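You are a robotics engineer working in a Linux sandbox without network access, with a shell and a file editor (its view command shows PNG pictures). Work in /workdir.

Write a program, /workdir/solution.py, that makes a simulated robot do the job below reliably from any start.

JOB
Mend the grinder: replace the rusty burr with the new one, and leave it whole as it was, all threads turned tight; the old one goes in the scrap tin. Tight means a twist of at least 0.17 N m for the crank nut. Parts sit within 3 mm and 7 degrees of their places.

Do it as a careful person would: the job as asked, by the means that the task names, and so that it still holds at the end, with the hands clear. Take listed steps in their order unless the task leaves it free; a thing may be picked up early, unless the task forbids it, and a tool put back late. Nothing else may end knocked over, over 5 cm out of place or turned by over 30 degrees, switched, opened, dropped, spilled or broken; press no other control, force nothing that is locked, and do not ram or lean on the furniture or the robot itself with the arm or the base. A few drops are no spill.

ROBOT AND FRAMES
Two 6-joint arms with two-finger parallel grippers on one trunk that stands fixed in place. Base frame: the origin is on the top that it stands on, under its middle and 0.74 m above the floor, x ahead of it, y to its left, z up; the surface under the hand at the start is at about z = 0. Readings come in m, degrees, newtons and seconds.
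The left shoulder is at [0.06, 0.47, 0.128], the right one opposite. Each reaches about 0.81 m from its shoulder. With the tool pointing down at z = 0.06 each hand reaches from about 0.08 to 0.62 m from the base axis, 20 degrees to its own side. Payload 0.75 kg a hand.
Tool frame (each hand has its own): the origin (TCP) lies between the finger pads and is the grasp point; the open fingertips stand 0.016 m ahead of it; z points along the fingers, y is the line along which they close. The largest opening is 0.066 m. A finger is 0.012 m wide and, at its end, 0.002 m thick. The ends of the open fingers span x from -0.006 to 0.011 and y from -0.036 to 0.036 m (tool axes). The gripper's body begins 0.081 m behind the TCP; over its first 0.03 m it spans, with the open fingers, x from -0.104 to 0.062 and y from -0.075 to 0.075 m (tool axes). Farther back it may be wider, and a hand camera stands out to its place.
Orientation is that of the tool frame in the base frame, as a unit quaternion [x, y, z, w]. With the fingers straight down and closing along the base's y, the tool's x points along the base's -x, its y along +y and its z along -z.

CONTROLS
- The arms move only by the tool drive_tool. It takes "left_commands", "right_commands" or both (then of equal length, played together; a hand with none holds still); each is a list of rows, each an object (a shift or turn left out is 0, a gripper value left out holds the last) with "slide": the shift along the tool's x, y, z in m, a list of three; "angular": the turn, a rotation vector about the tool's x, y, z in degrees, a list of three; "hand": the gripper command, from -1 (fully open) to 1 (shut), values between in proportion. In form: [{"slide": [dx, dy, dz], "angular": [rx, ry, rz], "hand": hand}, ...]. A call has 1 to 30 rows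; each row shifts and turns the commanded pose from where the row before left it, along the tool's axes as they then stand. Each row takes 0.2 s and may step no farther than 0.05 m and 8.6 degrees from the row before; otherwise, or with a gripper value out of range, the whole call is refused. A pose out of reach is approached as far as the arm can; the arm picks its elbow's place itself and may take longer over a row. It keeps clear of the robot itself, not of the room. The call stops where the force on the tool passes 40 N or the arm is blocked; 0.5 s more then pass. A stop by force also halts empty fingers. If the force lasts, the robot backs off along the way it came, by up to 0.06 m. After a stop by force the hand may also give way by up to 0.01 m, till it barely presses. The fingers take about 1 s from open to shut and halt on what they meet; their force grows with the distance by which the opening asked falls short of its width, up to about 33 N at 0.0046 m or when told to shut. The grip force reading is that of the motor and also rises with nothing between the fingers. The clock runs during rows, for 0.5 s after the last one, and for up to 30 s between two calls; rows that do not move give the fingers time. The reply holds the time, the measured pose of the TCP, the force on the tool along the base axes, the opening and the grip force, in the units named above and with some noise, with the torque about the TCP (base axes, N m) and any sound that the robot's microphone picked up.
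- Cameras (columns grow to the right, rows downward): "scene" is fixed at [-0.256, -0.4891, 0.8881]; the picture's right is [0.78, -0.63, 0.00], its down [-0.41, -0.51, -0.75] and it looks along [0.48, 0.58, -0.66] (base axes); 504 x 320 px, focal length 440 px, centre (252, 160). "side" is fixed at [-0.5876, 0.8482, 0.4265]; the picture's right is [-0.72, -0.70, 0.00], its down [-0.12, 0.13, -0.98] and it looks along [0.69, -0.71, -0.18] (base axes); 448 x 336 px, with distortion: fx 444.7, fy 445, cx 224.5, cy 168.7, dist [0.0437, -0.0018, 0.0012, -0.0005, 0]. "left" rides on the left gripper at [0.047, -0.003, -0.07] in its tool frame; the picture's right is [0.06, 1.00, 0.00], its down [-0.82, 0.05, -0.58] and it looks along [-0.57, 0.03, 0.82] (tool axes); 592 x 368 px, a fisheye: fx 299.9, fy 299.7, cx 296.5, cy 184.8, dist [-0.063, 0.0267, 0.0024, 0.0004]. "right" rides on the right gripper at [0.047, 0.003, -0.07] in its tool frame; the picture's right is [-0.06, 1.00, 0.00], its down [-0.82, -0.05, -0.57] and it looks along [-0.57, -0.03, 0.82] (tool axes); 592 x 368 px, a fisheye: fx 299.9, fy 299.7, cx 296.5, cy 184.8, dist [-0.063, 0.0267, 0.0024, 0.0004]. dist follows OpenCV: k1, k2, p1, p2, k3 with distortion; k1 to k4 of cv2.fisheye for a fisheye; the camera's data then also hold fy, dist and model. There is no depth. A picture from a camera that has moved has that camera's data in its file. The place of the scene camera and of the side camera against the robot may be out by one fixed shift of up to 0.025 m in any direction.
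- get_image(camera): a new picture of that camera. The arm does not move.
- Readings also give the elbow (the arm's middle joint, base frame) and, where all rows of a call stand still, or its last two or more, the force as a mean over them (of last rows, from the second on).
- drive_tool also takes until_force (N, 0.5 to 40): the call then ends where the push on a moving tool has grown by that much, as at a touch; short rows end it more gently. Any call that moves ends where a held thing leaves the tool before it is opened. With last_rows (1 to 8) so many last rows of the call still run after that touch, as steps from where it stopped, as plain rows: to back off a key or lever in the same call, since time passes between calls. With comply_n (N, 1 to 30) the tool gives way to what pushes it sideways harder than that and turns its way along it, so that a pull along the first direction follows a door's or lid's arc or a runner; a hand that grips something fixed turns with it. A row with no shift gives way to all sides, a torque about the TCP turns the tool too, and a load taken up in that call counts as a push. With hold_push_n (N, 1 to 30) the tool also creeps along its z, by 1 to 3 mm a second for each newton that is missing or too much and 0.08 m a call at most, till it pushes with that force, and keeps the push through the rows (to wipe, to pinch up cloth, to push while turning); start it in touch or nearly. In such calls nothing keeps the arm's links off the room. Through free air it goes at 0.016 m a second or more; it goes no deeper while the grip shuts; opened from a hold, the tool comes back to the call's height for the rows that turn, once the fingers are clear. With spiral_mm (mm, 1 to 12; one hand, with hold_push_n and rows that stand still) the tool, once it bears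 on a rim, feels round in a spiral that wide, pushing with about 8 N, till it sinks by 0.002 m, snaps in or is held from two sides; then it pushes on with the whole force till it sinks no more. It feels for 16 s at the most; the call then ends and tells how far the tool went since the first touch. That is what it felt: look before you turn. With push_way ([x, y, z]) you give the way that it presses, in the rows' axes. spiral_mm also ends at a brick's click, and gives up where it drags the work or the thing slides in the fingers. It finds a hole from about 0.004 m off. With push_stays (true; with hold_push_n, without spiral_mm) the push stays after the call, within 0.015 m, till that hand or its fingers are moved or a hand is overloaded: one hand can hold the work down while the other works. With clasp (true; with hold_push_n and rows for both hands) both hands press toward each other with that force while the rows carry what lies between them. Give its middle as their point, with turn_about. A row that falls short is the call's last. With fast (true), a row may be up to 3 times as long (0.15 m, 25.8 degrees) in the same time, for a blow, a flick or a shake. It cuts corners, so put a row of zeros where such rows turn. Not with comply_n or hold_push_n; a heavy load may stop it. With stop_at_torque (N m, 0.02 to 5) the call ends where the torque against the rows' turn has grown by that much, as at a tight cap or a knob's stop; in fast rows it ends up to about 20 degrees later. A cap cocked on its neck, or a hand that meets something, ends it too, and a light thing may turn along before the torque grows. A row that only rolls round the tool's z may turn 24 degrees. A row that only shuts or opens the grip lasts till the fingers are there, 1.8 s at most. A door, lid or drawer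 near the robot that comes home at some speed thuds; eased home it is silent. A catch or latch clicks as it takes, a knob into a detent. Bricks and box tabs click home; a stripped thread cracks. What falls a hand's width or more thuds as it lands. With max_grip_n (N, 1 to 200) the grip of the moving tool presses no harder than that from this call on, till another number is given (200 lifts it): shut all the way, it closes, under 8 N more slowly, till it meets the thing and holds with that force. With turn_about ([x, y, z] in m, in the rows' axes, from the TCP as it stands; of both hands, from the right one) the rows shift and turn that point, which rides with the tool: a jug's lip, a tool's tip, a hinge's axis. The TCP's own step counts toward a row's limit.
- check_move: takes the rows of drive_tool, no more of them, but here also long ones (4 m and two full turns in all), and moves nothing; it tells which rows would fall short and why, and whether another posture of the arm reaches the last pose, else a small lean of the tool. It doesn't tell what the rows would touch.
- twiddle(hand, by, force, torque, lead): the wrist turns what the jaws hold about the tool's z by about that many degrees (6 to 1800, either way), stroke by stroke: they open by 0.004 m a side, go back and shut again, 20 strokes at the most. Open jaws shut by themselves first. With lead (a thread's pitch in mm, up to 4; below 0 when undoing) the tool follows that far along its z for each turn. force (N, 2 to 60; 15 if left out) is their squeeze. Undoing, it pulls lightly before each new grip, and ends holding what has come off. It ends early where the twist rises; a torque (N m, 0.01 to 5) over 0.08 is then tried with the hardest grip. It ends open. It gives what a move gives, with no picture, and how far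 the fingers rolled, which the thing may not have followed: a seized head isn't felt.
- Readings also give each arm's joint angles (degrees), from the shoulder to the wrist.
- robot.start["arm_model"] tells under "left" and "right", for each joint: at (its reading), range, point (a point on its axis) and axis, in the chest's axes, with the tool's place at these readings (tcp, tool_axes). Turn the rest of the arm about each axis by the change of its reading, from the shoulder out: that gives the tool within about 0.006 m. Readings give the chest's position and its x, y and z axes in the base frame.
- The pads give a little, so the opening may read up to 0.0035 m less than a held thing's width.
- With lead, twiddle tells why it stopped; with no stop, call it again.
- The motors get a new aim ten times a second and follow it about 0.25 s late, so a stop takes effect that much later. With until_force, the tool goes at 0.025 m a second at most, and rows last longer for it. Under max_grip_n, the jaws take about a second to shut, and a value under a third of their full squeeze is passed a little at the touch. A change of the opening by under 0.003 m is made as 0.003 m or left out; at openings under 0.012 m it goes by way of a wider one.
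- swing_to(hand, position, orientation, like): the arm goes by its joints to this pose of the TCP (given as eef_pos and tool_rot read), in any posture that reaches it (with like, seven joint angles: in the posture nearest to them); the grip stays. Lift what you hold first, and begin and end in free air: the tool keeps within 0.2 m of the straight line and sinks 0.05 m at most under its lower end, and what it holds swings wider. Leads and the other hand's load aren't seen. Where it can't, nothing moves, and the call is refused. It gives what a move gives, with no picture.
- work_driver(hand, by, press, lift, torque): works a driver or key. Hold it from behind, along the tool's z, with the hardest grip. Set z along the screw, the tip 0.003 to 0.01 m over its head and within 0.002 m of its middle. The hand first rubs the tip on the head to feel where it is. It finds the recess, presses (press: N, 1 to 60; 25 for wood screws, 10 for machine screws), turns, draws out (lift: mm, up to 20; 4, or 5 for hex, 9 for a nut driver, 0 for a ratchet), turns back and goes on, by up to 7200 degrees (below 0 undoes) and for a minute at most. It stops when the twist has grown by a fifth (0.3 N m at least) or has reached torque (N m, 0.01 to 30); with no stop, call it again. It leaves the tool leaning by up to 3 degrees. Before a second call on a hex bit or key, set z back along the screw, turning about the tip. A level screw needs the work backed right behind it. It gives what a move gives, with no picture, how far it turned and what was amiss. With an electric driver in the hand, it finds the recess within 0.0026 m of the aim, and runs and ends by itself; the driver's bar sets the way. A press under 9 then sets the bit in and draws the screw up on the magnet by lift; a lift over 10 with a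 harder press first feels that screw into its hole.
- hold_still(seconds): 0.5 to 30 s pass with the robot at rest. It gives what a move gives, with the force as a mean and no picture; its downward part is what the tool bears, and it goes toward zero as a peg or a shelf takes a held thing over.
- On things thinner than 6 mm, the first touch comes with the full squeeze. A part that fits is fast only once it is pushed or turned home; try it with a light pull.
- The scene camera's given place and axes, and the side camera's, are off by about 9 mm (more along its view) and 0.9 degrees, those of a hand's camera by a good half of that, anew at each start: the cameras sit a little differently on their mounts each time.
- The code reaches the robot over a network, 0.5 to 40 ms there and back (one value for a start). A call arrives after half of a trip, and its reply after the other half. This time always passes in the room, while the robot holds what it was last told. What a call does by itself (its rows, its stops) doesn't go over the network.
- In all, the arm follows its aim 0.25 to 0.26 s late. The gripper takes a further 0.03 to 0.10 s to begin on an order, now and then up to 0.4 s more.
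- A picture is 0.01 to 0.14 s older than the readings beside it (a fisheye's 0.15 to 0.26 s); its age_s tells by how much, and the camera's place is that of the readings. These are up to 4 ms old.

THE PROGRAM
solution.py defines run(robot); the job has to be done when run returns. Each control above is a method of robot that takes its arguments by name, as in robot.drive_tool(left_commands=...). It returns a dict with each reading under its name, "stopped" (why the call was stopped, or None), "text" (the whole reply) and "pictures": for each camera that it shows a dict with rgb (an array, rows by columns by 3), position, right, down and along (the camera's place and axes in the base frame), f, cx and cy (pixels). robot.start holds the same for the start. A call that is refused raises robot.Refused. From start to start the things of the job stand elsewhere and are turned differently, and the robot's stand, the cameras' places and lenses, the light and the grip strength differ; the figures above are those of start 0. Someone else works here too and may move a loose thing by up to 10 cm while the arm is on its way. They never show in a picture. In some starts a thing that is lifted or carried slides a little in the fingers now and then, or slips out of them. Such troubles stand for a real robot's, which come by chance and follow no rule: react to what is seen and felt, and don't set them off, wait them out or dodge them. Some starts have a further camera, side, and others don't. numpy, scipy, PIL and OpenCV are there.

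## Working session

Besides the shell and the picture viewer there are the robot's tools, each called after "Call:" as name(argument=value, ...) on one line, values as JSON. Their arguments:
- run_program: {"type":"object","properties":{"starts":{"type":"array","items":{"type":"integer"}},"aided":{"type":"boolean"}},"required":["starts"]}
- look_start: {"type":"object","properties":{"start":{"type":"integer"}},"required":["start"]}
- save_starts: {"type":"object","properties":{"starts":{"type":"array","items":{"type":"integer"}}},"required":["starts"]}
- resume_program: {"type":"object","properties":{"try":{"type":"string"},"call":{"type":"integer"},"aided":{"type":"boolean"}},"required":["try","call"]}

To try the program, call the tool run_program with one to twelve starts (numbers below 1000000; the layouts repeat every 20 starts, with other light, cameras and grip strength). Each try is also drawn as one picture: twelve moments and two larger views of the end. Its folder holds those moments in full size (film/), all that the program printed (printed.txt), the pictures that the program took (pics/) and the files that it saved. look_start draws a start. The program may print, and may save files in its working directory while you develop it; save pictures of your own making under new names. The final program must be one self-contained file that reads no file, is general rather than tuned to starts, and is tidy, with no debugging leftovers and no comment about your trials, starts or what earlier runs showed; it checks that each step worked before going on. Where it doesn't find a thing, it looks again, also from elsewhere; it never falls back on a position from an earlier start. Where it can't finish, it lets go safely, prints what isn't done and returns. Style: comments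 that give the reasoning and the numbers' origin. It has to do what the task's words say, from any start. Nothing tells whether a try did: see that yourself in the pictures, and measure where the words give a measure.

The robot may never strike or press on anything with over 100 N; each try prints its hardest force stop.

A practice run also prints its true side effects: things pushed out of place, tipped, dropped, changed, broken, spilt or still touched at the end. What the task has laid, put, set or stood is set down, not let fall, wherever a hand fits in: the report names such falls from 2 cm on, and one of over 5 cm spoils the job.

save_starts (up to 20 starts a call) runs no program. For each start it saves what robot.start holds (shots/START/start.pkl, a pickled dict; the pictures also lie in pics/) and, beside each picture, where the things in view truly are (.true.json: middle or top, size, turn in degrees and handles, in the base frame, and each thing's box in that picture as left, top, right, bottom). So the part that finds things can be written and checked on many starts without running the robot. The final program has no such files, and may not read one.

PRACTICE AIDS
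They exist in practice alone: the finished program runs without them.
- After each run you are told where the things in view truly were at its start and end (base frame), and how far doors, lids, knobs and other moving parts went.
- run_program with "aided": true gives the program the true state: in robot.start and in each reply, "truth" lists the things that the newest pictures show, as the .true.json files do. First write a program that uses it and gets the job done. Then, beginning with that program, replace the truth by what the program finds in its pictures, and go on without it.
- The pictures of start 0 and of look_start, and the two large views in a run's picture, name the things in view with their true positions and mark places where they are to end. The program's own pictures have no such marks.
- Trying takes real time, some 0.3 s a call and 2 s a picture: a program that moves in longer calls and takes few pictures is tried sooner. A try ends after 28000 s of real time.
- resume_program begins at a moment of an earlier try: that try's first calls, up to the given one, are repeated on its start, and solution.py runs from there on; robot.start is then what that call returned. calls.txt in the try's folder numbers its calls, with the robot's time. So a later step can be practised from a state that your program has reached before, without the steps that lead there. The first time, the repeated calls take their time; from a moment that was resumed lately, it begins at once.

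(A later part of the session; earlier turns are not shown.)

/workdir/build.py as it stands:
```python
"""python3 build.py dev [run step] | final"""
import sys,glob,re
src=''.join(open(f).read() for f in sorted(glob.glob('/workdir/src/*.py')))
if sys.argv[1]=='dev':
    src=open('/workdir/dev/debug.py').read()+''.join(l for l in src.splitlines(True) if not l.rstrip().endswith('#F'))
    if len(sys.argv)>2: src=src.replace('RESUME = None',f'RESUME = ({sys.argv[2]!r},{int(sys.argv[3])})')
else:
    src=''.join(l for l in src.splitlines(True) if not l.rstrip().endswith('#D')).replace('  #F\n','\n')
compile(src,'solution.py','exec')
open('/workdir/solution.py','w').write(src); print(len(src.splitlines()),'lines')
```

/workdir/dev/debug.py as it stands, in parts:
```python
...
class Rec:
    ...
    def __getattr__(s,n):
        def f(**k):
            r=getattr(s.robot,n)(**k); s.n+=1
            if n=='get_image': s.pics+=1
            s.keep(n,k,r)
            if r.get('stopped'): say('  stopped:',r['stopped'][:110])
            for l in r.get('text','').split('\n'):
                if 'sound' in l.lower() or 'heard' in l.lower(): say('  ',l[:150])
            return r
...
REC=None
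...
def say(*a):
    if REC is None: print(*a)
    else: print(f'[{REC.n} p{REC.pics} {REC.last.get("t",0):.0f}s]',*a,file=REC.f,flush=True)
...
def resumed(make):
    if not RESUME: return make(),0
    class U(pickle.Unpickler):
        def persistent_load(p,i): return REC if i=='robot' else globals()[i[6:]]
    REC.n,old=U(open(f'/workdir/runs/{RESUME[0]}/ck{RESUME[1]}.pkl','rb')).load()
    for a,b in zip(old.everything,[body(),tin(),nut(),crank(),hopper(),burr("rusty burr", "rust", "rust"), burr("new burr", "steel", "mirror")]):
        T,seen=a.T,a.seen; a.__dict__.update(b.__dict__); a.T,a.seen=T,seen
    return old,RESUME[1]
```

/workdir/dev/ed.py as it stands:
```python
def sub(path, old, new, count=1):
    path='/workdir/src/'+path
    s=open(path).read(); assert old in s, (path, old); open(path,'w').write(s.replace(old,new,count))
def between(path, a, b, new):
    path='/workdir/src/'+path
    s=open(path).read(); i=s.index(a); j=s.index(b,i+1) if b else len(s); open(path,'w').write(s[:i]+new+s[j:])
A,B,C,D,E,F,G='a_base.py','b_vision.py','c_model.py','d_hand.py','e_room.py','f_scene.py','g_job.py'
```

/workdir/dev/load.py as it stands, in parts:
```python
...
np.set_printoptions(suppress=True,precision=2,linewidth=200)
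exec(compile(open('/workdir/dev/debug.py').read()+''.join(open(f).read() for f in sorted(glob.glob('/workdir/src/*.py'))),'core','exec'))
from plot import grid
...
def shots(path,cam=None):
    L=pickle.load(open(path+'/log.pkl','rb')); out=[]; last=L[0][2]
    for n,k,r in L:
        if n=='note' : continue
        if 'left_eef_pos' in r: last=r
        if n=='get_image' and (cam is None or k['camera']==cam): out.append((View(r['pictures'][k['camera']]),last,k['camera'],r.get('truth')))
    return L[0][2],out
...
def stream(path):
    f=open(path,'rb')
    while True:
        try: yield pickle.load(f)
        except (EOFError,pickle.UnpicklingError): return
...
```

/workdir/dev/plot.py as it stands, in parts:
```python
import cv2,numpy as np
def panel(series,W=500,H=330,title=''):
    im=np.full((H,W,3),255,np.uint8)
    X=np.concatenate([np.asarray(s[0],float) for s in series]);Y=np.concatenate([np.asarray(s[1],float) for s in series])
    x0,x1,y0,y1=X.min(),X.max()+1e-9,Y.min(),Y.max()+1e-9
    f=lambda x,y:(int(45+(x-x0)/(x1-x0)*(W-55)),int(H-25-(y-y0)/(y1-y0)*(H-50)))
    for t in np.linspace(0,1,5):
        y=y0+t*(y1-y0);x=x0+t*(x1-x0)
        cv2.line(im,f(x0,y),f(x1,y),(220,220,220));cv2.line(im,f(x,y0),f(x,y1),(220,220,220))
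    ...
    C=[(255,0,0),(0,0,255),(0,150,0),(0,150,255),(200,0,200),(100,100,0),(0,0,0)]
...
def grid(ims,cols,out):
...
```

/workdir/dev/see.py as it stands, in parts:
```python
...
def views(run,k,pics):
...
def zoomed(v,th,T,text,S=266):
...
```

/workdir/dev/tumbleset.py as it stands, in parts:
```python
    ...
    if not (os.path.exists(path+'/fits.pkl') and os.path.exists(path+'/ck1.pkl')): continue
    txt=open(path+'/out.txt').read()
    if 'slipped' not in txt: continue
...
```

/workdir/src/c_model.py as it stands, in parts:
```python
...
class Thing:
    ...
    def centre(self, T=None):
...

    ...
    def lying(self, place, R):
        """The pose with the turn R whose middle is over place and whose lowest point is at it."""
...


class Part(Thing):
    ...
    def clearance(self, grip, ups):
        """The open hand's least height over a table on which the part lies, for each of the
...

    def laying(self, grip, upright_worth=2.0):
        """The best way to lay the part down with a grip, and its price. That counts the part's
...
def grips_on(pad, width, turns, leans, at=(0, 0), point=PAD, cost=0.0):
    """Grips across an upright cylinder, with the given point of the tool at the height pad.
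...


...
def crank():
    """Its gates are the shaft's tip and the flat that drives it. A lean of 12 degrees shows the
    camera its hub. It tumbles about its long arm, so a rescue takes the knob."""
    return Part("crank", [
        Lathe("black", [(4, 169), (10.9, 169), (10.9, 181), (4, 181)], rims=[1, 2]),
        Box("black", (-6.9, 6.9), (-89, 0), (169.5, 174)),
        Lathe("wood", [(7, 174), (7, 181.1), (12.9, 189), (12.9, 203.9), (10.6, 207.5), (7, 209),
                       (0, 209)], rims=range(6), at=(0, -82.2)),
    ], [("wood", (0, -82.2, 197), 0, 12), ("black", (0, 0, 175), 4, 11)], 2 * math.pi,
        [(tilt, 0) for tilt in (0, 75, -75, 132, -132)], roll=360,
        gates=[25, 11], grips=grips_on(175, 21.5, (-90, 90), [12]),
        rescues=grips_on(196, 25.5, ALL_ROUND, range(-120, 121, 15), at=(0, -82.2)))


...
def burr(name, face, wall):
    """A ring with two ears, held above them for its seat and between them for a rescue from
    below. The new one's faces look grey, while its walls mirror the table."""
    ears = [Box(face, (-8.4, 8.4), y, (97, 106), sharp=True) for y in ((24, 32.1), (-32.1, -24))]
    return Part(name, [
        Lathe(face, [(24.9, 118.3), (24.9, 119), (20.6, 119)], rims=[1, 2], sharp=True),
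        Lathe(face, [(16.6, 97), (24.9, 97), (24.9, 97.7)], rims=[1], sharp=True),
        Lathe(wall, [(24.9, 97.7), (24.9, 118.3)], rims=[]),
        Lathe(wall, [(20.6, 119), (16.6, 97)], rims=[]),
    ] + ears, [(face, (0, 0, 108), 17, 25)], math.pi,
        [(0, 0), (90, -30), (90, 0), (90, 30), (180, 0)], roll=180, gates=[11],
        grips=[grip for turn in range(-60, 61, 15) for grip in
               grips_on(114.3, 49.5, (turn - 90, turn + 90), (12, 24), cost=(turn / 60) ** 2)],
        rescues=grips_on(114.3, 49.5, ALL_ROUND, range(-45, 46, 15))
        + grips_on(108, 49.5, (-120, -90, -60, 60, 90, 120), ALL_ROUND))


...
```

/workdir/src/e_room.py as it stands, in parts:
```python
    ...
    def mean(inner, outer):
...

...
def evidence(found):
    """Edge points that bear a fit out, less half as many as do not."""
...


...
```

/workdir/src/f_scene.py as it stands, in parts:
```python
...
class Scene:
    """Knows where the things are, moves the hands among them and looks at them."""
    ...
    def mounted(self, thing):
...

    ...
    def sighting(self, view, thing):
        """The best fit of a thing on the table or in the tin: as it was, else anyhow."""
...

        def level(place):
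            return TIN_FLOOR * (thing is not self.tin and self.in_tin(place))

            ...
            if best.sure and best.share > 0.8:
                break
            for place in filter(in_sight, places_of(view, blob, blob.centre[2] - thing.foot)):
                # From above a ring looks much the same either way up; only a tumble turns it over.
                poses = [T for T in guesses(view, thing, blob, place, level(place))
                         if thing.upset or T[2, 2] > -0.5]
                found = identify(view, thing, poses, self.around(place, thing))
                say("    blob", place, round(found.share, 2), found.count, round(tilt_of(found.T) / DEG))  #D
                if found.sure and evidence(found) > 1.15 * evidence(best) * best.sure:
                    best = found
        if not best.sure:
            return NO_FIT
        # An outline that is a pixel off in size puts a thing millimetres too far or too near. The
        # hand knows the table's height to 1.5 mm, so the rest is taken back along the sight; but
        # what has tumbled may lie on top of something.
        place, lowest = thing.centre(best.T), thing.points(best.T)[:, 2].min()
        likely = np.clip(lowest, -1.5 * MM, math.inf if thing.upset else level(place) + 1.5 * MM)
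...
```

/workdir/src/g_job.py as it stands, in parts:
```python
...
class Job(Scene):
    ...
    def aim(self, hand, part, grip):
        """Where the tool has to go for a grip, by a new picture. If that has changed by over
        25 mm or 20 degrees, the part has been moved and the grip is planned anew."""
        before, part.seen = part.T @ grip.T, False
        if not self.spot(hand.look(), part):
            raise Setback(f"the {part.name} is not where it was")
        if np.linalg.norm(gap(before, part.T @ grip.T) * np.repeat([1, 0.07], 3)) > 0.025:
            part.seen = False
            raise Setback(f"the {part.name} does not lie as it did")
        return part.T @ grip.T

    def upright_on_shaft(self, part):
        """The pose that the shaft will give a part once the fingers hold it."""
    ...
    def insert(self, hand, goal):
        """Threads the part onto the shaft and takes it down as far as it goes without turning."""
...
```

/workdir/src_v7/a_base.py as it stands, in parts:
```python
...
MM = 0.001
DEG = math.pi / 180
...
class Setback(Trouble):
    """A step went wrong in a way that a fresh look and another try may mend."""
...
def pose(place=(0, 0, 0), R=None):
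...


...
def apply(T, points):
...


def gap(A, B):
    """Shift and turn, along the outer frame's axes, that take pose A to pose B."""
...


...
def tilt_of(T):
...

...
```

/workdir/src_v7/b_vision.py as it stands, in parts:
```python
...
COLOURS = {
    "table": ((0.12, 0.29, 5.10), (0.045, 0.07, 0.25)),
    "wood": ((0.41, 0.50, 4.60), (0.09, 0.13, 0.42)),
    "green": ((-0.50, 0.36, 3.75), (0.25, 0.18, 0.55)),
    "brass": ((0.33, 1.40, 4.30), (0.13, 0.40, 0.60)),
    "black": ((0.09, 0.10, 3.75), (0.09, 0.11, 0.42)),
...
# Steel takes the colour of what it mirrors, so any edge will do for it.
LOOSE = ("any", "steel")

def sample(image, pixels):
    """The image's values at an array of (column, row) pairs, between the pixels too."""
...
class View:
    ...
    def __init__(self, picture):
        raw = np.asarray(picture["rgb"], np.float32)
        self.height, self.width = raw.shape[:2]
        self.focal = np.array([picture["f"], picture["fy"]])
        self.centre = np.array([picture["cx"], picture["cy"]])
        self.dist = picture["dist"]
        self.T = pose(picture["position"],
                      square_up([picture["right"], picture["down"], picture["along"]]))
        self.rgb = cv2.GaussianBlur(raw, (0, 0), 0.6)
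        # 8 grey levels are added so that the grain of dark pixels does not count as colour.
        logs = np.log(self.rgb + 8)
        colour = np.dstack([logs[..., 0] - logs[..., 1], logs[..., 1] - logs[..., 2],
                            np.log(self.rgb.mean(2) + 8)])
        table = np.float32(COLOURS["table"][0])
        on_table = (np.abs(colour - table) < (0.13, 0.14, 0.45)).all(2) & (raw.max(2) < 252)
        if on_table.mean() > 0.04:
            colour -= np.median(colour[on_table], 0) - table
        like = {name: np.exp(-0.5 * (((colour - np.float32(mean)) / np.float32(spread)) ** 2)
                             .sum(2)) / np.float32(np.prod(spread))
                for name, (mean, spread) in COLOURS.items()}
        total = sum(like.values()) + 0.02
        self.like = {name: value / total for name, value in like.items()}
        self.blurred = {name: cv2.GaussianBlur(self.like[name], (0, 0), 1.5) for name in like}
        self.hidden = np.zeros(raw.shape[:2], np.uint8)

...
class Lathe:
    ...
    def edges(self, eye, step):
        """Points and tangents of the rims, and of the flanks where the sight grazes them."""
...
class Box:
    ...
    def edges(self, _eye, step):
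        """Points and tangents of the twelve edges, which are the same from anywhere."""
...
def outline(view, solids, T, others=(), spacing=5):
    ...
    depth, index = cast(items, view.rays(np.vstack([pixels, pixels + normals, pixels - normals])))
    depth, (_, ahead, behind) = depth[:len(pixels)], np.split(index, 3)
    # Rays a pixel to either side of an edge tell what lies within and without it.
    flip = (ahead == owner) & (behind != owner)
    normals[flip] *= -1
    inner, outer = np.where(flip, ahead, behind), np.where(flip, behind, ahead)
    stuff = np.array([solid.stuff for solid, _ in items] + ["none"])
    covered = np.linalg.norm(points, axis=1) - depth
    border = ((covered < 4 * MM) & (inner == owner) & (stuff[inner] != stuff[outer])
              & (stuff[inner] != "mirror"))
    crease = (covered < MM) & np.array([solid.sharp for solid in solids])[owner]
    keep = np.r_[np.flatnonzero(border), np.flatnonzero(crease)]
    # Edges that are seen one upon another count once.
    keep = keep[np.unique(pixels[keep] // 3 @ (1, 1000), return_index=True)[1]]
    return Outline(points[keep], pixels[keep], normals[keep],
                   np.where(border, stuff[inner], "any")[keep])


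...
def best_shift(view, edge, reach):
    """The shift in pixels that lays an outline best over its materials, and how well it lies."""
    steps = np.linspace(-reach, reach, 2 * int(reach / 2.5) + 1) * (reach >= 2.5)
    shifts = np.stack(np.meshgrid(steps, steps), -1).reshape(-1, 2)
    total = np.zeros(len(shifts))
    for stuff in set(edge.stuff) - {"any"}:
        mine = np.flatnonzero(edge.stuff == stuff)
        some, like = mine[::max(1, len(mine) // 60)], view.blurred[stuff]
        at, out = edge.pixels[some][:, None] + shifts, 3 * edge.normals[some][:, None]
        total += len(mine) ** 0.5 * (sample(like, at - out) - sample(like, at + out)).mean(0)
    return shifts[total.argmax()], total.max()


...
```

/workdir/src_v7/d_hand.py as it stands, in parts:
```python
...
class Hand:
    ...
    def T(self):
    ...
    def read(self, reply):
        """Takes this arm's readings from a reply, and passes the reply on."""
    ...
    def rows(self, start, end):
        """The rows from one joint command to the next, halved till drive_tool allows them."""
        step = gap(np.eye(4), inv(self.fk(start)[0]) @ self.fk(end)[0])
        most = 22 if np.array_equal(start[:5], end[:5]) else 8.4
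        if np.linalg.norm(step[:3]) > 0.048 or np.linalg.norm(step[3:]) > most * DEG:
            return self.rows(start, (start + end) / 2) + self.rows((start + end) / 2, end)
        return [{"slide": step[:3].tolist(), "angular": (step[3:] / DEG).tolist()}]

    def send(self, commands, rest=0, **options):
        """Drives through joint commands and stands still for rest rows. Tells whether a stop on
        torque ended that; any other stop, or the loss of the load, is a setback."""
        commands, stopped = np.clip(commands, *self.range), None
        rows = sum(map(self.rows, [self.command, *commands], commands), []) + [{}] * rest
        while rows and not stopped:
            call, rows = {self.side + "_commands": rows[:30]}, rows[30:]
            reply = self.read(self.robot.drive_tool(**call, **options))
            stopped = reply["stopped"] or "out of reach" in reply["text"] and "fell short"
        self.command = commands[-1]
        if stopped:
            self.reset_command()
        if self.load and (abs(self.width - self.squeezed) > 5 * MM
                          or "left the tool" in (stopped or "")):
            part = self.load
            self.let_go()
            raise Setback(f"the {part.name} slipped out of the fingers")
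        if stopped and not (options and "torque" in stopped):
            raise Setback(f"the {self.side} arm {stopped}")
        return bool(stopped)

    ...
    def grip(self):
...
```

```bash
cd /workdir && cp -r src src_v8 && python3 - <<'EOF'
import sys; sys.path.insert(0,'dev')
from ed import *
sub(B,'''LOOSE = ("any", "steel")''','''LOOSE = ("any", "steel", "mirror")''')
sub(B,'''    border = ((covered < 4 * MM) & (inner == owner) & (stuff[inner] != stuff[outer])
              & (stuff[inner] != "mirror"))
''','''    # A steel wall that stands upright mirrors the table, and so has no outline against it.
    unseen = (stuff[inner] == "mirror") & (abs(view.T[2, :3] @ T[:3, 2]) > 0.7)
    border = (covered < 4 * MM) & (inner == owner) & (stuff[inner] != stuff[outer]) & ~unseen
''')
between(B,'''    for stuff in set(edge.stuff) - {"any"}:''','''    return shifts[total.argmax()]''','''    # Where all edges are loose, those will do on either side of which the table ends.
    loose = np.isin(edge.stuff, LOOSE)
    labels = np.where(loose.all(), "table", edge.stuff)
    for stuff in set(labels) & set(COLOURS):
        mine = np.flatnonzero(labels == stuff)
        some, like = mine[::max(1, len(mine) // 60)], view.blurred[stuff]
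        at, out = edge.pixels[some][:, None] + shifts, 3 * edge.normals[some][:, None]
        step = sample(like, at - out) - sample(like, at + out)
        total += len(mine) ** 0.5 * (np.abs(step) if stuff == "table" else step).mean(0)
''')
EOF
python3 dev/tumbletest.py "new burr"; python3 - <<'EOF'
import sys; sys.path.insert(0,'dev')
from ed import *
sub(C,'''ears, [(face, (0, 0, 108), 17, 25)], math.pi,''','''ears, [(face, (0, 0, 108), 17, 25), (face, (0, 0, 108), 0, 14)], math.pi,''')
EOF
python3 dev/tumbletest.py "new burr" v
```

```text
tilt 0-25 near {} far {}
tilt 25-140 near {'miss': 2, 'ok': 3} far {'ok': 5, 'miss': 4, 'false': 1}
tilt 140-181 near {'ok': 13, 'miss': 2} far {'ok': 7, 'miss': 2}
time 3.4042378939115086
tilt 0-25 near {} far {}
tilt 25-140 near {'ok': 4, 'miss': 1} far {'ok': 7, 'miss': 2, 'tilt': 1}
tilt 140-181 near {'ok': 13, 'miss': 2} far {'ok': 7, 'miss': 2}
time 5.441312741010617
023_start11 1 t180 d0.22 -> miss 0 err 402 0.00/0
023_start5 0 t180 d0.30 -> miss 0 err 442 0.00/0
023_start5 1 t180 d0.22 -> miss 0 err 442 0.00/0
023_start5 3 t180 d0.15 -> miss 0 err 442 0.00/0
036_start103 47 t90 d0.45 -> miss 0 err 133 0.00/0
036_start103 50 t90 d0.46 -> tilt 0 err 12 0.76/45
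036_start103 51 t90 d0.16 -> miss 0 err 133 0.00/0
036_start103 52 t90 d0.66 -> miss 0 err 133 0.00/0
```

View /workdir/v/a.png

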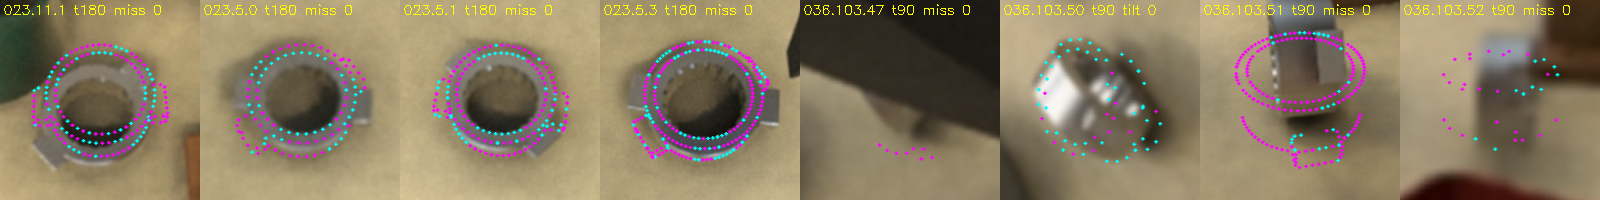

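```bash
cd /workdir && python3 - <<'EOF'
import sys; sys.path.insert(0,'dev')
from ed import *
sub(B,'''        self.blurred = {name: cv2.GaussianBlur(self.like[name], (0, 0), 1.5) for name in like}
''','''        self.like["any"] = 1 - self.like["table"]
        self.blurred = {name: cv2.GaussianBlur(value, (0, 0), 1.5)
                        for name, value in self.like.items()}
''')
between(B,'''    # Where all edges are loose, those''','''    return shifts[total.argmax()]''','''    groups = [(stuff, np.flatnonzero(edge.stuff == stuff))
              for stuff in sorted(set(edge.stuff) & set(COLOURS))]
    # Steel seldom shows its own colour, but the table stops on one side of its edges.
    if len(edge.stuff) and np.isin(edge.stuff, LOOSE).all():
        groups.append(("any", np.arange(len(edge.stuff))))
    for stuff, mine in groups:
        some, like = mine[::max(1, len(mine) // 60)], view.blurred[stuff]
        at, out = edge.pixels[some][:, None] + shifts, 3 * edge.normals[some][:, None]
        step = sample(like, at - out) - sample(like, at + out)
        total += len(mine) ** 0.5 * (np.abs(step) if stuff == "any" else step).mean(0)
''')
sub(C,'''(face, (0, 0, 108), 0, 14)], math.pi,''','''("any", (0, 0, 108), 0, 22)], math.pi,''')
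EOF
python3 dev/tumbletest.py "new burr" v
```

```text
tilt 0-25 near {} far {}
tilt 25-140 near {'ok': 5} far {'ok': 4, 'false': 2, 'miss': 3, 'tilt': 1}
tilt 140-181 near {'ok': 15} far {'ok': 6, 'miss': 3}
time 5.976023698464418
023_start17 1 t180 d0.22 -> miss 0 err 414 0.00/0
023_start5 0 t180 d0.30 -> miss 0 err 442 0.00/0
023_start5 1 t180 d0.22 -> miss 0 err 442 0.00/0
036_start103 40 t90 d0.23 -> false 90 err 289 0.83/57
036_start103 41 t90 d0.31 -> miss 0 err 133 0.00/0
036_start103 46 t90 d0.47 -> false 104 err 251 0.90/18
036_start103 47 t90 d0.45 -> miss 0 err 133 0.00/0
036_start103 50 t90 d0.46 -> tilt 4 err 13 0.76/47
036_start103 52 t90 d0.66 -> miss 0 err 133 0.00/0
```

```bash
cd /workdir && python3 - <<'EOF'
import sys; sys.path.insert(0,'dev')
from see import *
ims=[]
import load
for job,i,v in views('036_start103',5,[39,40,41,42,43,44,46,48,49,50,51,53,54,55,56,57,58]):
    th=job.new; th.T=None; f=job.sighting(v,th)
    print(i,(th.centre(f.T)*1000).round(),round(tilt_of(f.T)/DEG),round(f.share,2),f.count)
    if f.count: ims.append(zoomed(v,th,f.T,f'{i} {f.share:.2f}/{f.count}',200))
grid(ims,8,'v/a.png')
EOF
```

```text
39 [129. -41.  25.] 96 0.82 58
40 [126. -41.  25.] 90 0.85 57
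41 [  0.   0. 108.] 0 0.0 0
42 [127. -42.  24.] 90 0.88 38
43 [125. -46.  23.] 90 0.81 34
44 [127. -43.  24.] 90 0.76 44
46 [130. -42.  25.] 89 0.9 35
48 [-67. 424.  24.] 83 0.79 31
49 [ 55. 196.  26.] 96 0.74 37
50 [119. -33.  12.] 4 0.76 47
51 [126. -39.  25.] 90 0.75 94
53 [  0.   0. 108.] 0 0.0 0
54 [  0.   0. 108.] 0 0.0 0
55 [  0.   0. 108.] 0 0.0 0
56 [235.  23.  26.] 90 0.76 22
57 [  0.   0. 108.] 0 0.0 0
58 [  0.   0. 108.] 0 0.0 0
```

View /workdir/v/a.png

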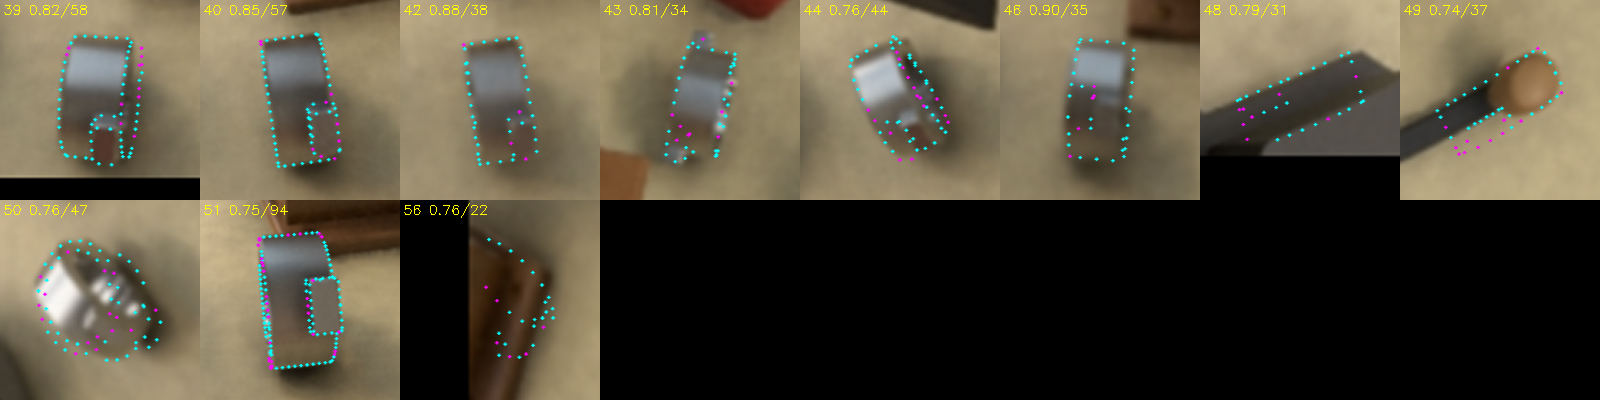

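```bash
cd /workdir && sed -i 's/("any", (0, 0, 108), 0, 22)\], math.pi,/(face, (0, 0, 108), 0, 14)], math.pi,/' src/c_model.py && python3 dev/tumbletest.py "new burr" v && python3 - <<'EOF'
import sys; sys.path.insert(0,'dev')
from see import *
for job,i,v in views('036_start103',5,[39,40,41,42,43,44,46,48,49,50,51,53,54,55,56,57,58]):
    th=job.new; th.T=None; f=job.sighting(v,th)
    if f.count: print(i,(th.centre(f.T)*1000).round(),round(tilt_of(f.T)/DEG),round(f.share,2),f.count)
EOF
```

```text
tilt 0-25 near {} far {}
tilt 25-140 near {'ok': 5} far {'ok': 4, 'false': 3, 'miss': 2, 'tilt': 1}
tilt 140-181 near {'ok': 15} far {'ok': 7, 'false': 2}
time 6.304471040383364
023_start5 0 t180 d0.30 -> false 172 err 278 0.79/37
023_start5 1 t180 d0.22 -> false 14 err 375 0.72/34
036_start103 40 t90 d0.23 -> false 90 err 289 0.83/57
036_start103 41 t90 d0.31 -> miss 0 err 133 0.00/0
036_start103 46 t90 d0.47 -> false 104 err 251 0.90/18
036_start103 47 t90 d0.45 -> miss 0 err 133 0.00/0
036_start103 50 t90 d0.46 -> tilt 4 err 13 0.76/47
036_start103 52 t90 d0.66 -> false 77 err 224 0.94/16
39 [128. -40.  23.] 90 0.88 56
40 [126. -41.  25.] 90 0.81 60
42 [127. -41.  24.] 90 0.88 38
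43 [125. -46.  23.] 90 0.81 34
44 [127. -43.  24.] 90 0.76 44
46 [129. -40.  23.] 90 0.81 29
48 [124. -51.  23.] 90 1.0 22
50 [119. -33.  12.] 4 0.76 47
51 [126. -39.  25.] 90 0.73 94
54 [315. -22.  24.] 92 1.0 22
56 [316. -24.  26.] 90 0.77 30
58 [314. -26.  26.] 90 0.79 27
```

```bash
cd /workdir && python3 - <<'EOF'
import sys; sys.path.insert(0,'dev')
from ed import *
sub(F,'''        def level(place):
''','''        def possible(found):
            centre = thing.centre(found.T)
            return found.sure and self.room.at(heights, centre) < centre[2]

        def level(place):
''')
sub(F,'''                if found.sure and evidence(found) > 1.15''','''                if possible(found) and evidence(found) > 1.15''')
sub(C,'''camera its hub. It tumbles about its long arm, so a rescue takes the knob."""''','''camera its hub. It tumbles about its long arm, so a rescue takes the knob; standing on its
    head it hides that, and is first laid on its side by the arm."""''')
sub(C,'''[(tilt, 0) for tilt in (0, 75, -75, 132, -132)], roll=360,''','''[(tilt, 0) for tilt in (0, 75, -75, 132, -132)] + [(162, 90)], roll=360,''')
sub(C,'''range(-120, 121, 15), at=(0, -82.2)))''','''range(-120, 121, 15), at=(0, -82.2))
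        + grips_on(173, 13.3, (-90, 90), (165, 180, 195), at=(0, -52)))''')
sub(C,'''    below. The new one's faces look grey, while its walls mirror the table."""''','''    below. The new one's faces look grey, while its walls mirror what is round it.
    Seen from the side, it shows as a patch rather than a ring."""''')
sub(G,'''        25 mm or 20 degrees, the part has been moved and the grip is planned anew."""''','''        25 mm or 20 degrees, or leaves the hand no room over the table, it is planned anew."""''')
sub(G,'''        if np.linalg.norm(gap(before, part.T @ grip.T) * np.repeat([1, 0.07], 3)) > 0.025:
            part.seen = False
            raise Setback(f"the {part.name} does not lie as it did")
''','''        if np.linalg.norm(gap(before, part.T @ grip.T) * np.repeat([1, 0.07], 3)) > 0.025:
            part.seen = False
            raise Setback(f"the {part.name} does not lie as it did")
        if part.clearance(grip, part.T[2:3, :3]) < -2 * MM:
            raise Setback(f"the {part.name} leaves no room for the grip that was chosen")
''')
EOF
python3 - <<'EOF'
import sys; sys.path.insert(0,'dev')
from see import *
c=crank()
for R in c.rests:
    P=c.lying(np.zeros(3),R); print(R[2], 'hub low',apply(P,c.solids[0].hull)[:,2].min()*1000,'knob low',apply(P,c.solids[2].hull)[:,2].min()*1000)
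for g in c.rescues[-6:]:
    L,cost=c.laying(g); print('grip',g.T[:3,2],'->',round(tilt_of(pose(R=L))/DEG),round(cost,2),'clear',c.clearance(g,np.array(c.rests)[:,2])*1000)
ims=[]
for job,i,v in views('036_start90',2,[22,23,55,57,58]):
    th=job.crank; th.T=None; f=job.sighting(v,th)
    print(i,(th.centre(f.T)*1000).round(),f.T[2,:3],round(tilt_of(f.T)/DEG),round(f.share,2),f.count)
EOF
```

```text
[0. 0. 1.] hub low 0.0 knob low 5.000000000000004
[-0.97  0.    0.26] hub low 0.0 knob low 3.2445292494722793
[0.97 0.   0.26] hub low 0.0 knob low 3.2638622614528865
[-0.74  0.   -0.67] hub low 17.50901762086654 knob low 0.0
[ 0.74  0.   -0.67] hub low 17.51124872817672 knob low 0.0
[-0.    0.31 -0.95] hub low 50.87511619484561 knob low 0.0
grip [ 0.   -0.26  0.97] -> 162 5.66 clear [-202.37  -95.09  -95.2    13.03   12.95   43.47]
grip [ 0. -0.  1.] -> 132 5.75 clear [-198.19  -94.01  -94.12   13.67   13.6    42.03]
grip [-0.    0.26  0.97] -> 132 5.83 clear [-204.44  -95.63  -95.74   12.68   12.6    40.84]
grip [0.   0.26 0.97] -> 132 5.83 clear [-202.37  -95.09  -95.2    13.03   12.95   41.93]
grip [0. 0. 1.] -> 132 5.75 clear [-198.19  -94.01  -94.12   13.67   13.6    42.65]
grip [-0.   -0.26  0.97] -> 162 5.66 clear [-204.44  -95.63  -95.74   12.68   12.6    43.58]
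22 [  69. -241.   16.] [ 0.99 -0.01  0.16] 81 0.95 19
23 [  98. -258.   20.] [ 0.66 -0.24 -0.72] 136 0.66 85
55 [  99. -258.   22.] [ 0.5  -0.02 -0.86] 150 0.7 94
57 [  78. -243.   19.] [-0.74 -0.36 -0.56] 124 0.61 68
58 [  0. -42. 189.] [0. 0. 1.] 0 0.0 0
```

```bash
cd /workdir && python3 - <<'EOF'
import sys; sys.path.insert(0,'dev')
from see import *
from scipy.optimize import brentq
c=crank()
def low(s,u):
    if isinstance(s,Box): return (s.hull@u).min()
    return min(s.at@u+z*u[2]-r*math.hypot(u[0],u[1]) for r,z in s.profile)
for roll in list(range(0,181,15)):
    def U(p): return np.array([-math.sin(roll*DEG)*math.cos(p),math.sin(p),math.cos(roll*DEG)*math.cos(p)])
    p=brentq(lambda p:low(c.solids[0],U(p))-min(low(c.solids[2],U(p)),(c.solids[1].hull[c.solids[1].hull[:,1]<-0.08]@U(p)).min()),-0.6,0.6); u=U(p)
    print(roll,'pitch',round(p/DEG,1),'tilt',round(math.acos(u[2])/DEG),'turn',round(math.atan2(u[1],-u[0])/DEG),[round((np.array([0,-y,z])*MM@u-low(c.solids[0],u))*1000,1) for y,z in((40,176),(45,180),(55,186))])
D=pickle.load(open('dev/tumbleset.pkl','rb')); print(sorted({(d['run'],d['tilt']) for d in D if d['name']=='crank'}))
EOF
```

```text
0 pitch 0.4 tilt 0 turn 90 [np.float64(6.8), np.float64(10.8), np.float64(16.7)]
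15 pitch 1.0 tilt 15 turn 4 [np.float64(8.9), np.float64(12.7), np.float64(18.3)]
30 pitch 1.6 tilt 30 turn 3 [np.float64(10.4), np.float64(13.7), np.float64(18.7)]
45 pitch 2.1 tilt 45 turn 3 [np.float64(11.2), np.float64(13.9), np.float64(17.8)]
60 pitch 2.4 tilt 60 turn 3 [np.float64(11.3), np.float64(13.1), np.float64(15.6)]
75 pitch 2.3 tilt 75 turn 2 [np.float64(10.8), np.float64(11.6), np.float64(12.8)]
90 pitch -1.4 tilt 90 turn -1 [np.float64(11.9), np.float64(12.0), np.float64(12.2)]
105 pitch -5.5 tilt 105 turn -6 [np.float64(15.6), np.float64(15.1), np.float64(14.5)]
120 pitch -9.1 tilt 120 turn -11 [np.float64(18.3), np.float64(17.1), np.float64(15.7)]
135 pitch -12.7 tilt 134 turn -18 [np.float64(20.1), np.float64(18.5), np.float64(16.5)]
150 pitch -15.5 tilt 147 turn -29 [np.float64(20.9), np.float64(18.9), np.float64(16.5)]
165 pitch -17.2 tilt 157 turn -50 [np.float64(20.7), np.float64(18.4), np.float64(15.9)]
180 pitch -18.0 tilt 162 turn -90 [np.float64(20.5), np.float64(18.2), np.float64(15.6)]
[('023_start10', 75), ('023_start11', 75), ('023_start14', 75), ('023_start15', 75), ('023_start17', 75), ('023_start2', 0), ('023_start4', 75), ('023_start5', 132), ('023_start5', 147), ('023_start7', 75), ('023_start9', 75), ('024_start19', 75), ('025_start24', 75), ('026_start31', 75), ('031_start44', 75), ('033_start44', 75), ('036_start90', 163)]
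```

```bash
cd /workdir && python3 - <<'EOF'
import sys; sys.path.insert(0,'dev')
from ed import *
sub(C,'''[(tilt, 0) for tilt in (0, 75, -75, 132, -132)] + [(162, 90)], roll=360,''','''[(0, 0), (75, 0), (-75, 0), (132, -17), (-132, 17), (162, -90)], roll=360,''')
EOF
python3 - <<'EOF'
import sys; sys.path.insert(0,'dev')
from see import *
c=crank()
for R in c.rests:
    P=c.lying(np.zeros(3),R); print(R[2], 'hub low',round(apply(P,c.solids[0].hull)[:,2].min()*1000,1),'knob low',round(apply(P,c.solids[2].hull)[:,2].min()*1000,1))
for g in c.rescues[-6:]:
    L,cost=c.laying(g); print('grip',g.T[:3,2],'->',round(tilt_of(pose(R=L))/DEG),round(cost,2),'clear',c.clearance(g,np.array(c.rests)[:,2])*1000)
ims=[]
for job,i,v in views('036_start90',2,[22,23,55,57,58]):
    th=job.crank; th.T=None; f=job.sighting(v,th)
    print(i,(th.centre(f.T)*1000).round(),f.T[2,:3],round(tilt_of(f.T)/DEG),round(f.share,2),f.count)
EOF
python3 dev/tumbletest.py "crank" v
```

```text
[0. 0. 1.] hub low 0.0 knob low 5.0
[-0.97  0.    0.26] hub low 0.0 knob low 3.2
[0.97 0.   0.26] hub low 0.0 knob low 3.3
[-0.71 -0.22 -0.67] hub low 0.0 knob low 0.3
[ 0.71 -0.22 -0.67] hub low 0.0 knob low 0.3
[-0.   -0.31 -0.95] hub low 0.1 knob low 0.0
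grip [ 0.   -0.26  0.97] -> 132 6.04 clear [-202.37  -95.09  -95.2     0.03    0.29   23.16]
grip [ 0. -0.  1.] -> 132 5.75 clear [-198.19  -94.01  -94.12    6.94    7.2    23.87]
grip [-0.    0.26  0.97] -> 132 5.62 clear [-204.44  -95.63  -95.74    7.6     7.86   24.81]
grip [0.   0.26 0.97] -> 132 5.62 clear [-202.37  -95.09  -95.2     7.53    7.78   24.7 ]
grip [0. 0. 1.] -> 132 5.75 clear [-198.19  -94.01  -94.12    6.51    6.77   23.26]
grip [-0.   -0.26  0.97] -> 132 6.04 clear [-204.44  -95.63  -95.74    3.09    3.35   22.07]
22 [  91. -249.    9.] [ 0.06 -0.26 -0.96] 165 1.0 38
23 [  90. -250.    8.] [ 0.01 -0.31 -0.95] 162 0.92 112
55 [  91. -249.    8.] [ 0.   -0.31 -0.95] 162 0.95 99
57 [  91. -249.   10.] [ 0.06 -0.25 -0.97] 165 0.97 97
58 [  91. -249.    9.] [ 0.12 -0.27 -0.96] 163 0.83 147
tilt 0-25 near {'ok': 6} far {'ok': 2}
tilt 25-140 near {'ok': 45, 'false': 2, 'tilt': 1, 'miss': 3} far {'ok': 20, 'miss': 2}
tilt 140-181 near {'ok': 15} far {'ok': 7}
time 6.090272725207134
023_start10 3 t75 d0.15 -> false 0 err 175 0.77/27
023_start11 1 t42 d0.22 -> tilt 180 err 11 0.80/40
023_start17 2 t75 d0.16 -> false 79 err 80 0.74/58
023_start4 2 t94 d0.16 -> miss 0 err 825 0.00/0
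023_start7 0 t122 d0.30 -> miss 0 err 182 0.00/0
023_start7 1 t122 d0.27 -> miss 0 err 182 0.00/0
023_start7 2 t122 d0.20 -> miss 0 err 182 0.00/0
023_start7 3 t122 d0.19 -> miss 0 err 182 0.00/0
```

```bash
cd /workdir && python3 - <<'EOF'
import sys; sys.path.insert(0,'dev')
from load import *
import os
for path in sorted(glob.glob('runs/03[0-6]_start*')):
    if not os.path.exists(path+'/out.txt') or 'left the tool' not in open(path+'/out.txt').read(): continue
    at={}; out=[]
    for n,k,r in stream(path+'/log.pkl'):
        if n!='drive_tool': continue
        for s in ('left','right'):
            rows=k.get(s+'_commands')
            if rows and rows[0].get('hand',0)>0.9: at[s]=(np.array(r[s+'_eef_pos']),r['t'])
            if rows and 'left the tool' in (r['stopped'] or ''):
                p=np.array(r[s+'_eef_pos']); out.append(f"z{at[s][0][2]*100:.0f}->{p[2]*100:.0f} d{np.linalg.norm((p-at[s][0])[:2])*100:.0f} {r['t']-at[s][1]:.0f}s")
    print(path[5:].replace('_start','.'),'; '.join(out),end=' | ')
EOF
cat > dev/stress.py <<'EOF'

# ---- forced drops (development only)
import random
_go=Scene.go; _dropped=set(); _rng=random.Random()
def _stress_go(self,hand,goal):
    if hand.load:
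        if not _dropped: _rng.seed(repr((SEED,REC.start['left_eef_pos'],REC.start['left_wrist_force']))); _dropped.add(0)
        key=(hand.load.name,self.mounted(self.new))
        if key not in _dropped:
            _dropped.add(key)
            if _rng.random()<CHANCE: REC.drop=_rng.randint(2,14)
    try: _go(self,hand,goal)
    finally: REC.drop=None
Scene.go=_stress_go
def _drive(s,**k):
    side=[n for n in k if n.endswith('_commands')][0]; rows=k[side]; at=s.__dict__.get('drop'); hit=at is not None and len(rows)>at+2
    if hit: k[side]=rows[:at]+[dict(rows[at],hand=-1.0),rows[at+1]]; s.drop=None
    r=Rec.__getattr__(s,'drive_tool')(**k)
    if hit: r['stopped']='the held thing left the tool'; say('  FORCED DROP at',r[side[:-9]+'_eef_pos'])
    return r
Rec.drive_tool=_drive
EOF
python3 - <<'EOF'
s=open('/workdir/build.py').read()
s=s.replace("if sys.argv[1]=='dev':","if sys.argv[1].startswith('stress'):\n    _,seed,chance=sys.argv[1].split(':'); src+=f'\\nSEED,CHANCE={seed},{chance}\\n'+open('/workdir/dev/stress.py').read(); sys.argv[1]='dev'\nif sys.argv[1]=='dev':")
open('/workdir/build.py','w').write(s)
s=open('/workdir/dev/debug.py').read()
s=s.replace("T,seen=a.T,a.seen; a.__dict__.update(b.__dict__); a.T,a.seen=T,seen","T,seen,upset=a.T,a.seen,getattr(a,'upset',False); a.__dict__.update(b.__dict__); a.T,a.seen,a.upset=T,seen,upset")
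open('/workdir/dev/debug.py','w').write(s)
EOF
python3 build.py dev 036_start90 7
```

```text
030.31 z17->20 d0 2s; z13->13 d0 0s | 031.43 z13->18 d0 3s | 031.44 z21->21 d2 4s; z21->21 d2 4s; z19->6 d22 10s | 031.50 z20->20 d2 5s; z20->20 d2 4s | 033.44 z19->10 d20 12s | 033.53 z6->14 d0 6s | 034.62 z17->24 d0 4s | 034.78 z13->18 d0 3s | 035.85 z6->20 d0 7s | 035.97 z3->15 d24 22s | 036.103 z3->16 d0 6s | 036.90 z19->18 d10 7s; z13->18 d0 3s; z3->5 d0 2s | 2233 lines
```

Call:
resume_program(try="036_start90", call=396, aided=true)

```text
start 90: the program ran to its end; ended at 1084 s after 286 calls; force stops 0; side effects: none; picture: runs/037_start90/film.png
truly, at the start (base frame, m): new burr middle [0.238, 0.152, 0.011], turned -138.0 degrees; grinder hopper middle [0.245, 0.0, 0.138], turned -90.0 degrees; grinder crank middle [0.245, -0.042, 0.189], turned -90.0 degrees; crank nut middle [0.245, 0.0, 0.188], turned -90.0 degrees; rusty burr middle [0.245, 0.0, 0.108], turned -90.0 degrees; scrap tin top [0.344, -0.18, 0.004], turned -114.0 degrees; grinder drawer middle [0.227, 0.0, 0.028], slid to 0.0 (shut 0.0, open 0.065); scrap tin middle [0.344, -0.18, 0.013], turned -114.0 degrees; leaflet middle [0.609, 0.132, 0.133], turned -92.0 degrees
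truly, at the end (base frame, m): new burr middle [0.245, -0.001, 0.108], turned -91.0 degrees; grinder hopper middle [0.245, 0.0, 0.138], turned -90.0 degrees; grinder crank middle [0.245, -0.042, 0.189], turned -90.0 degrees; crank nut middle [0.245, 0.0, 0.189], turned -46.0 degrees; rusty burr middle [0.347, -0.18, 0.015], turned -121.0 degrees; scrap tin top [0.344, -0.18, 0.004], turned -114.0 degrees; scrap tin middle [0.344, -0.18, 0.013], turned -114.0 degrees
truly, parts that move: grinder drawer slides from 0 (shut) to 65 (open) mm: 0 at the start, 0 to 0 on the way, 0 at the end
Trying again: the crank slipped out of the fingers.
The grinder is mended; its crank nut is turned to 0.28 N m.
```

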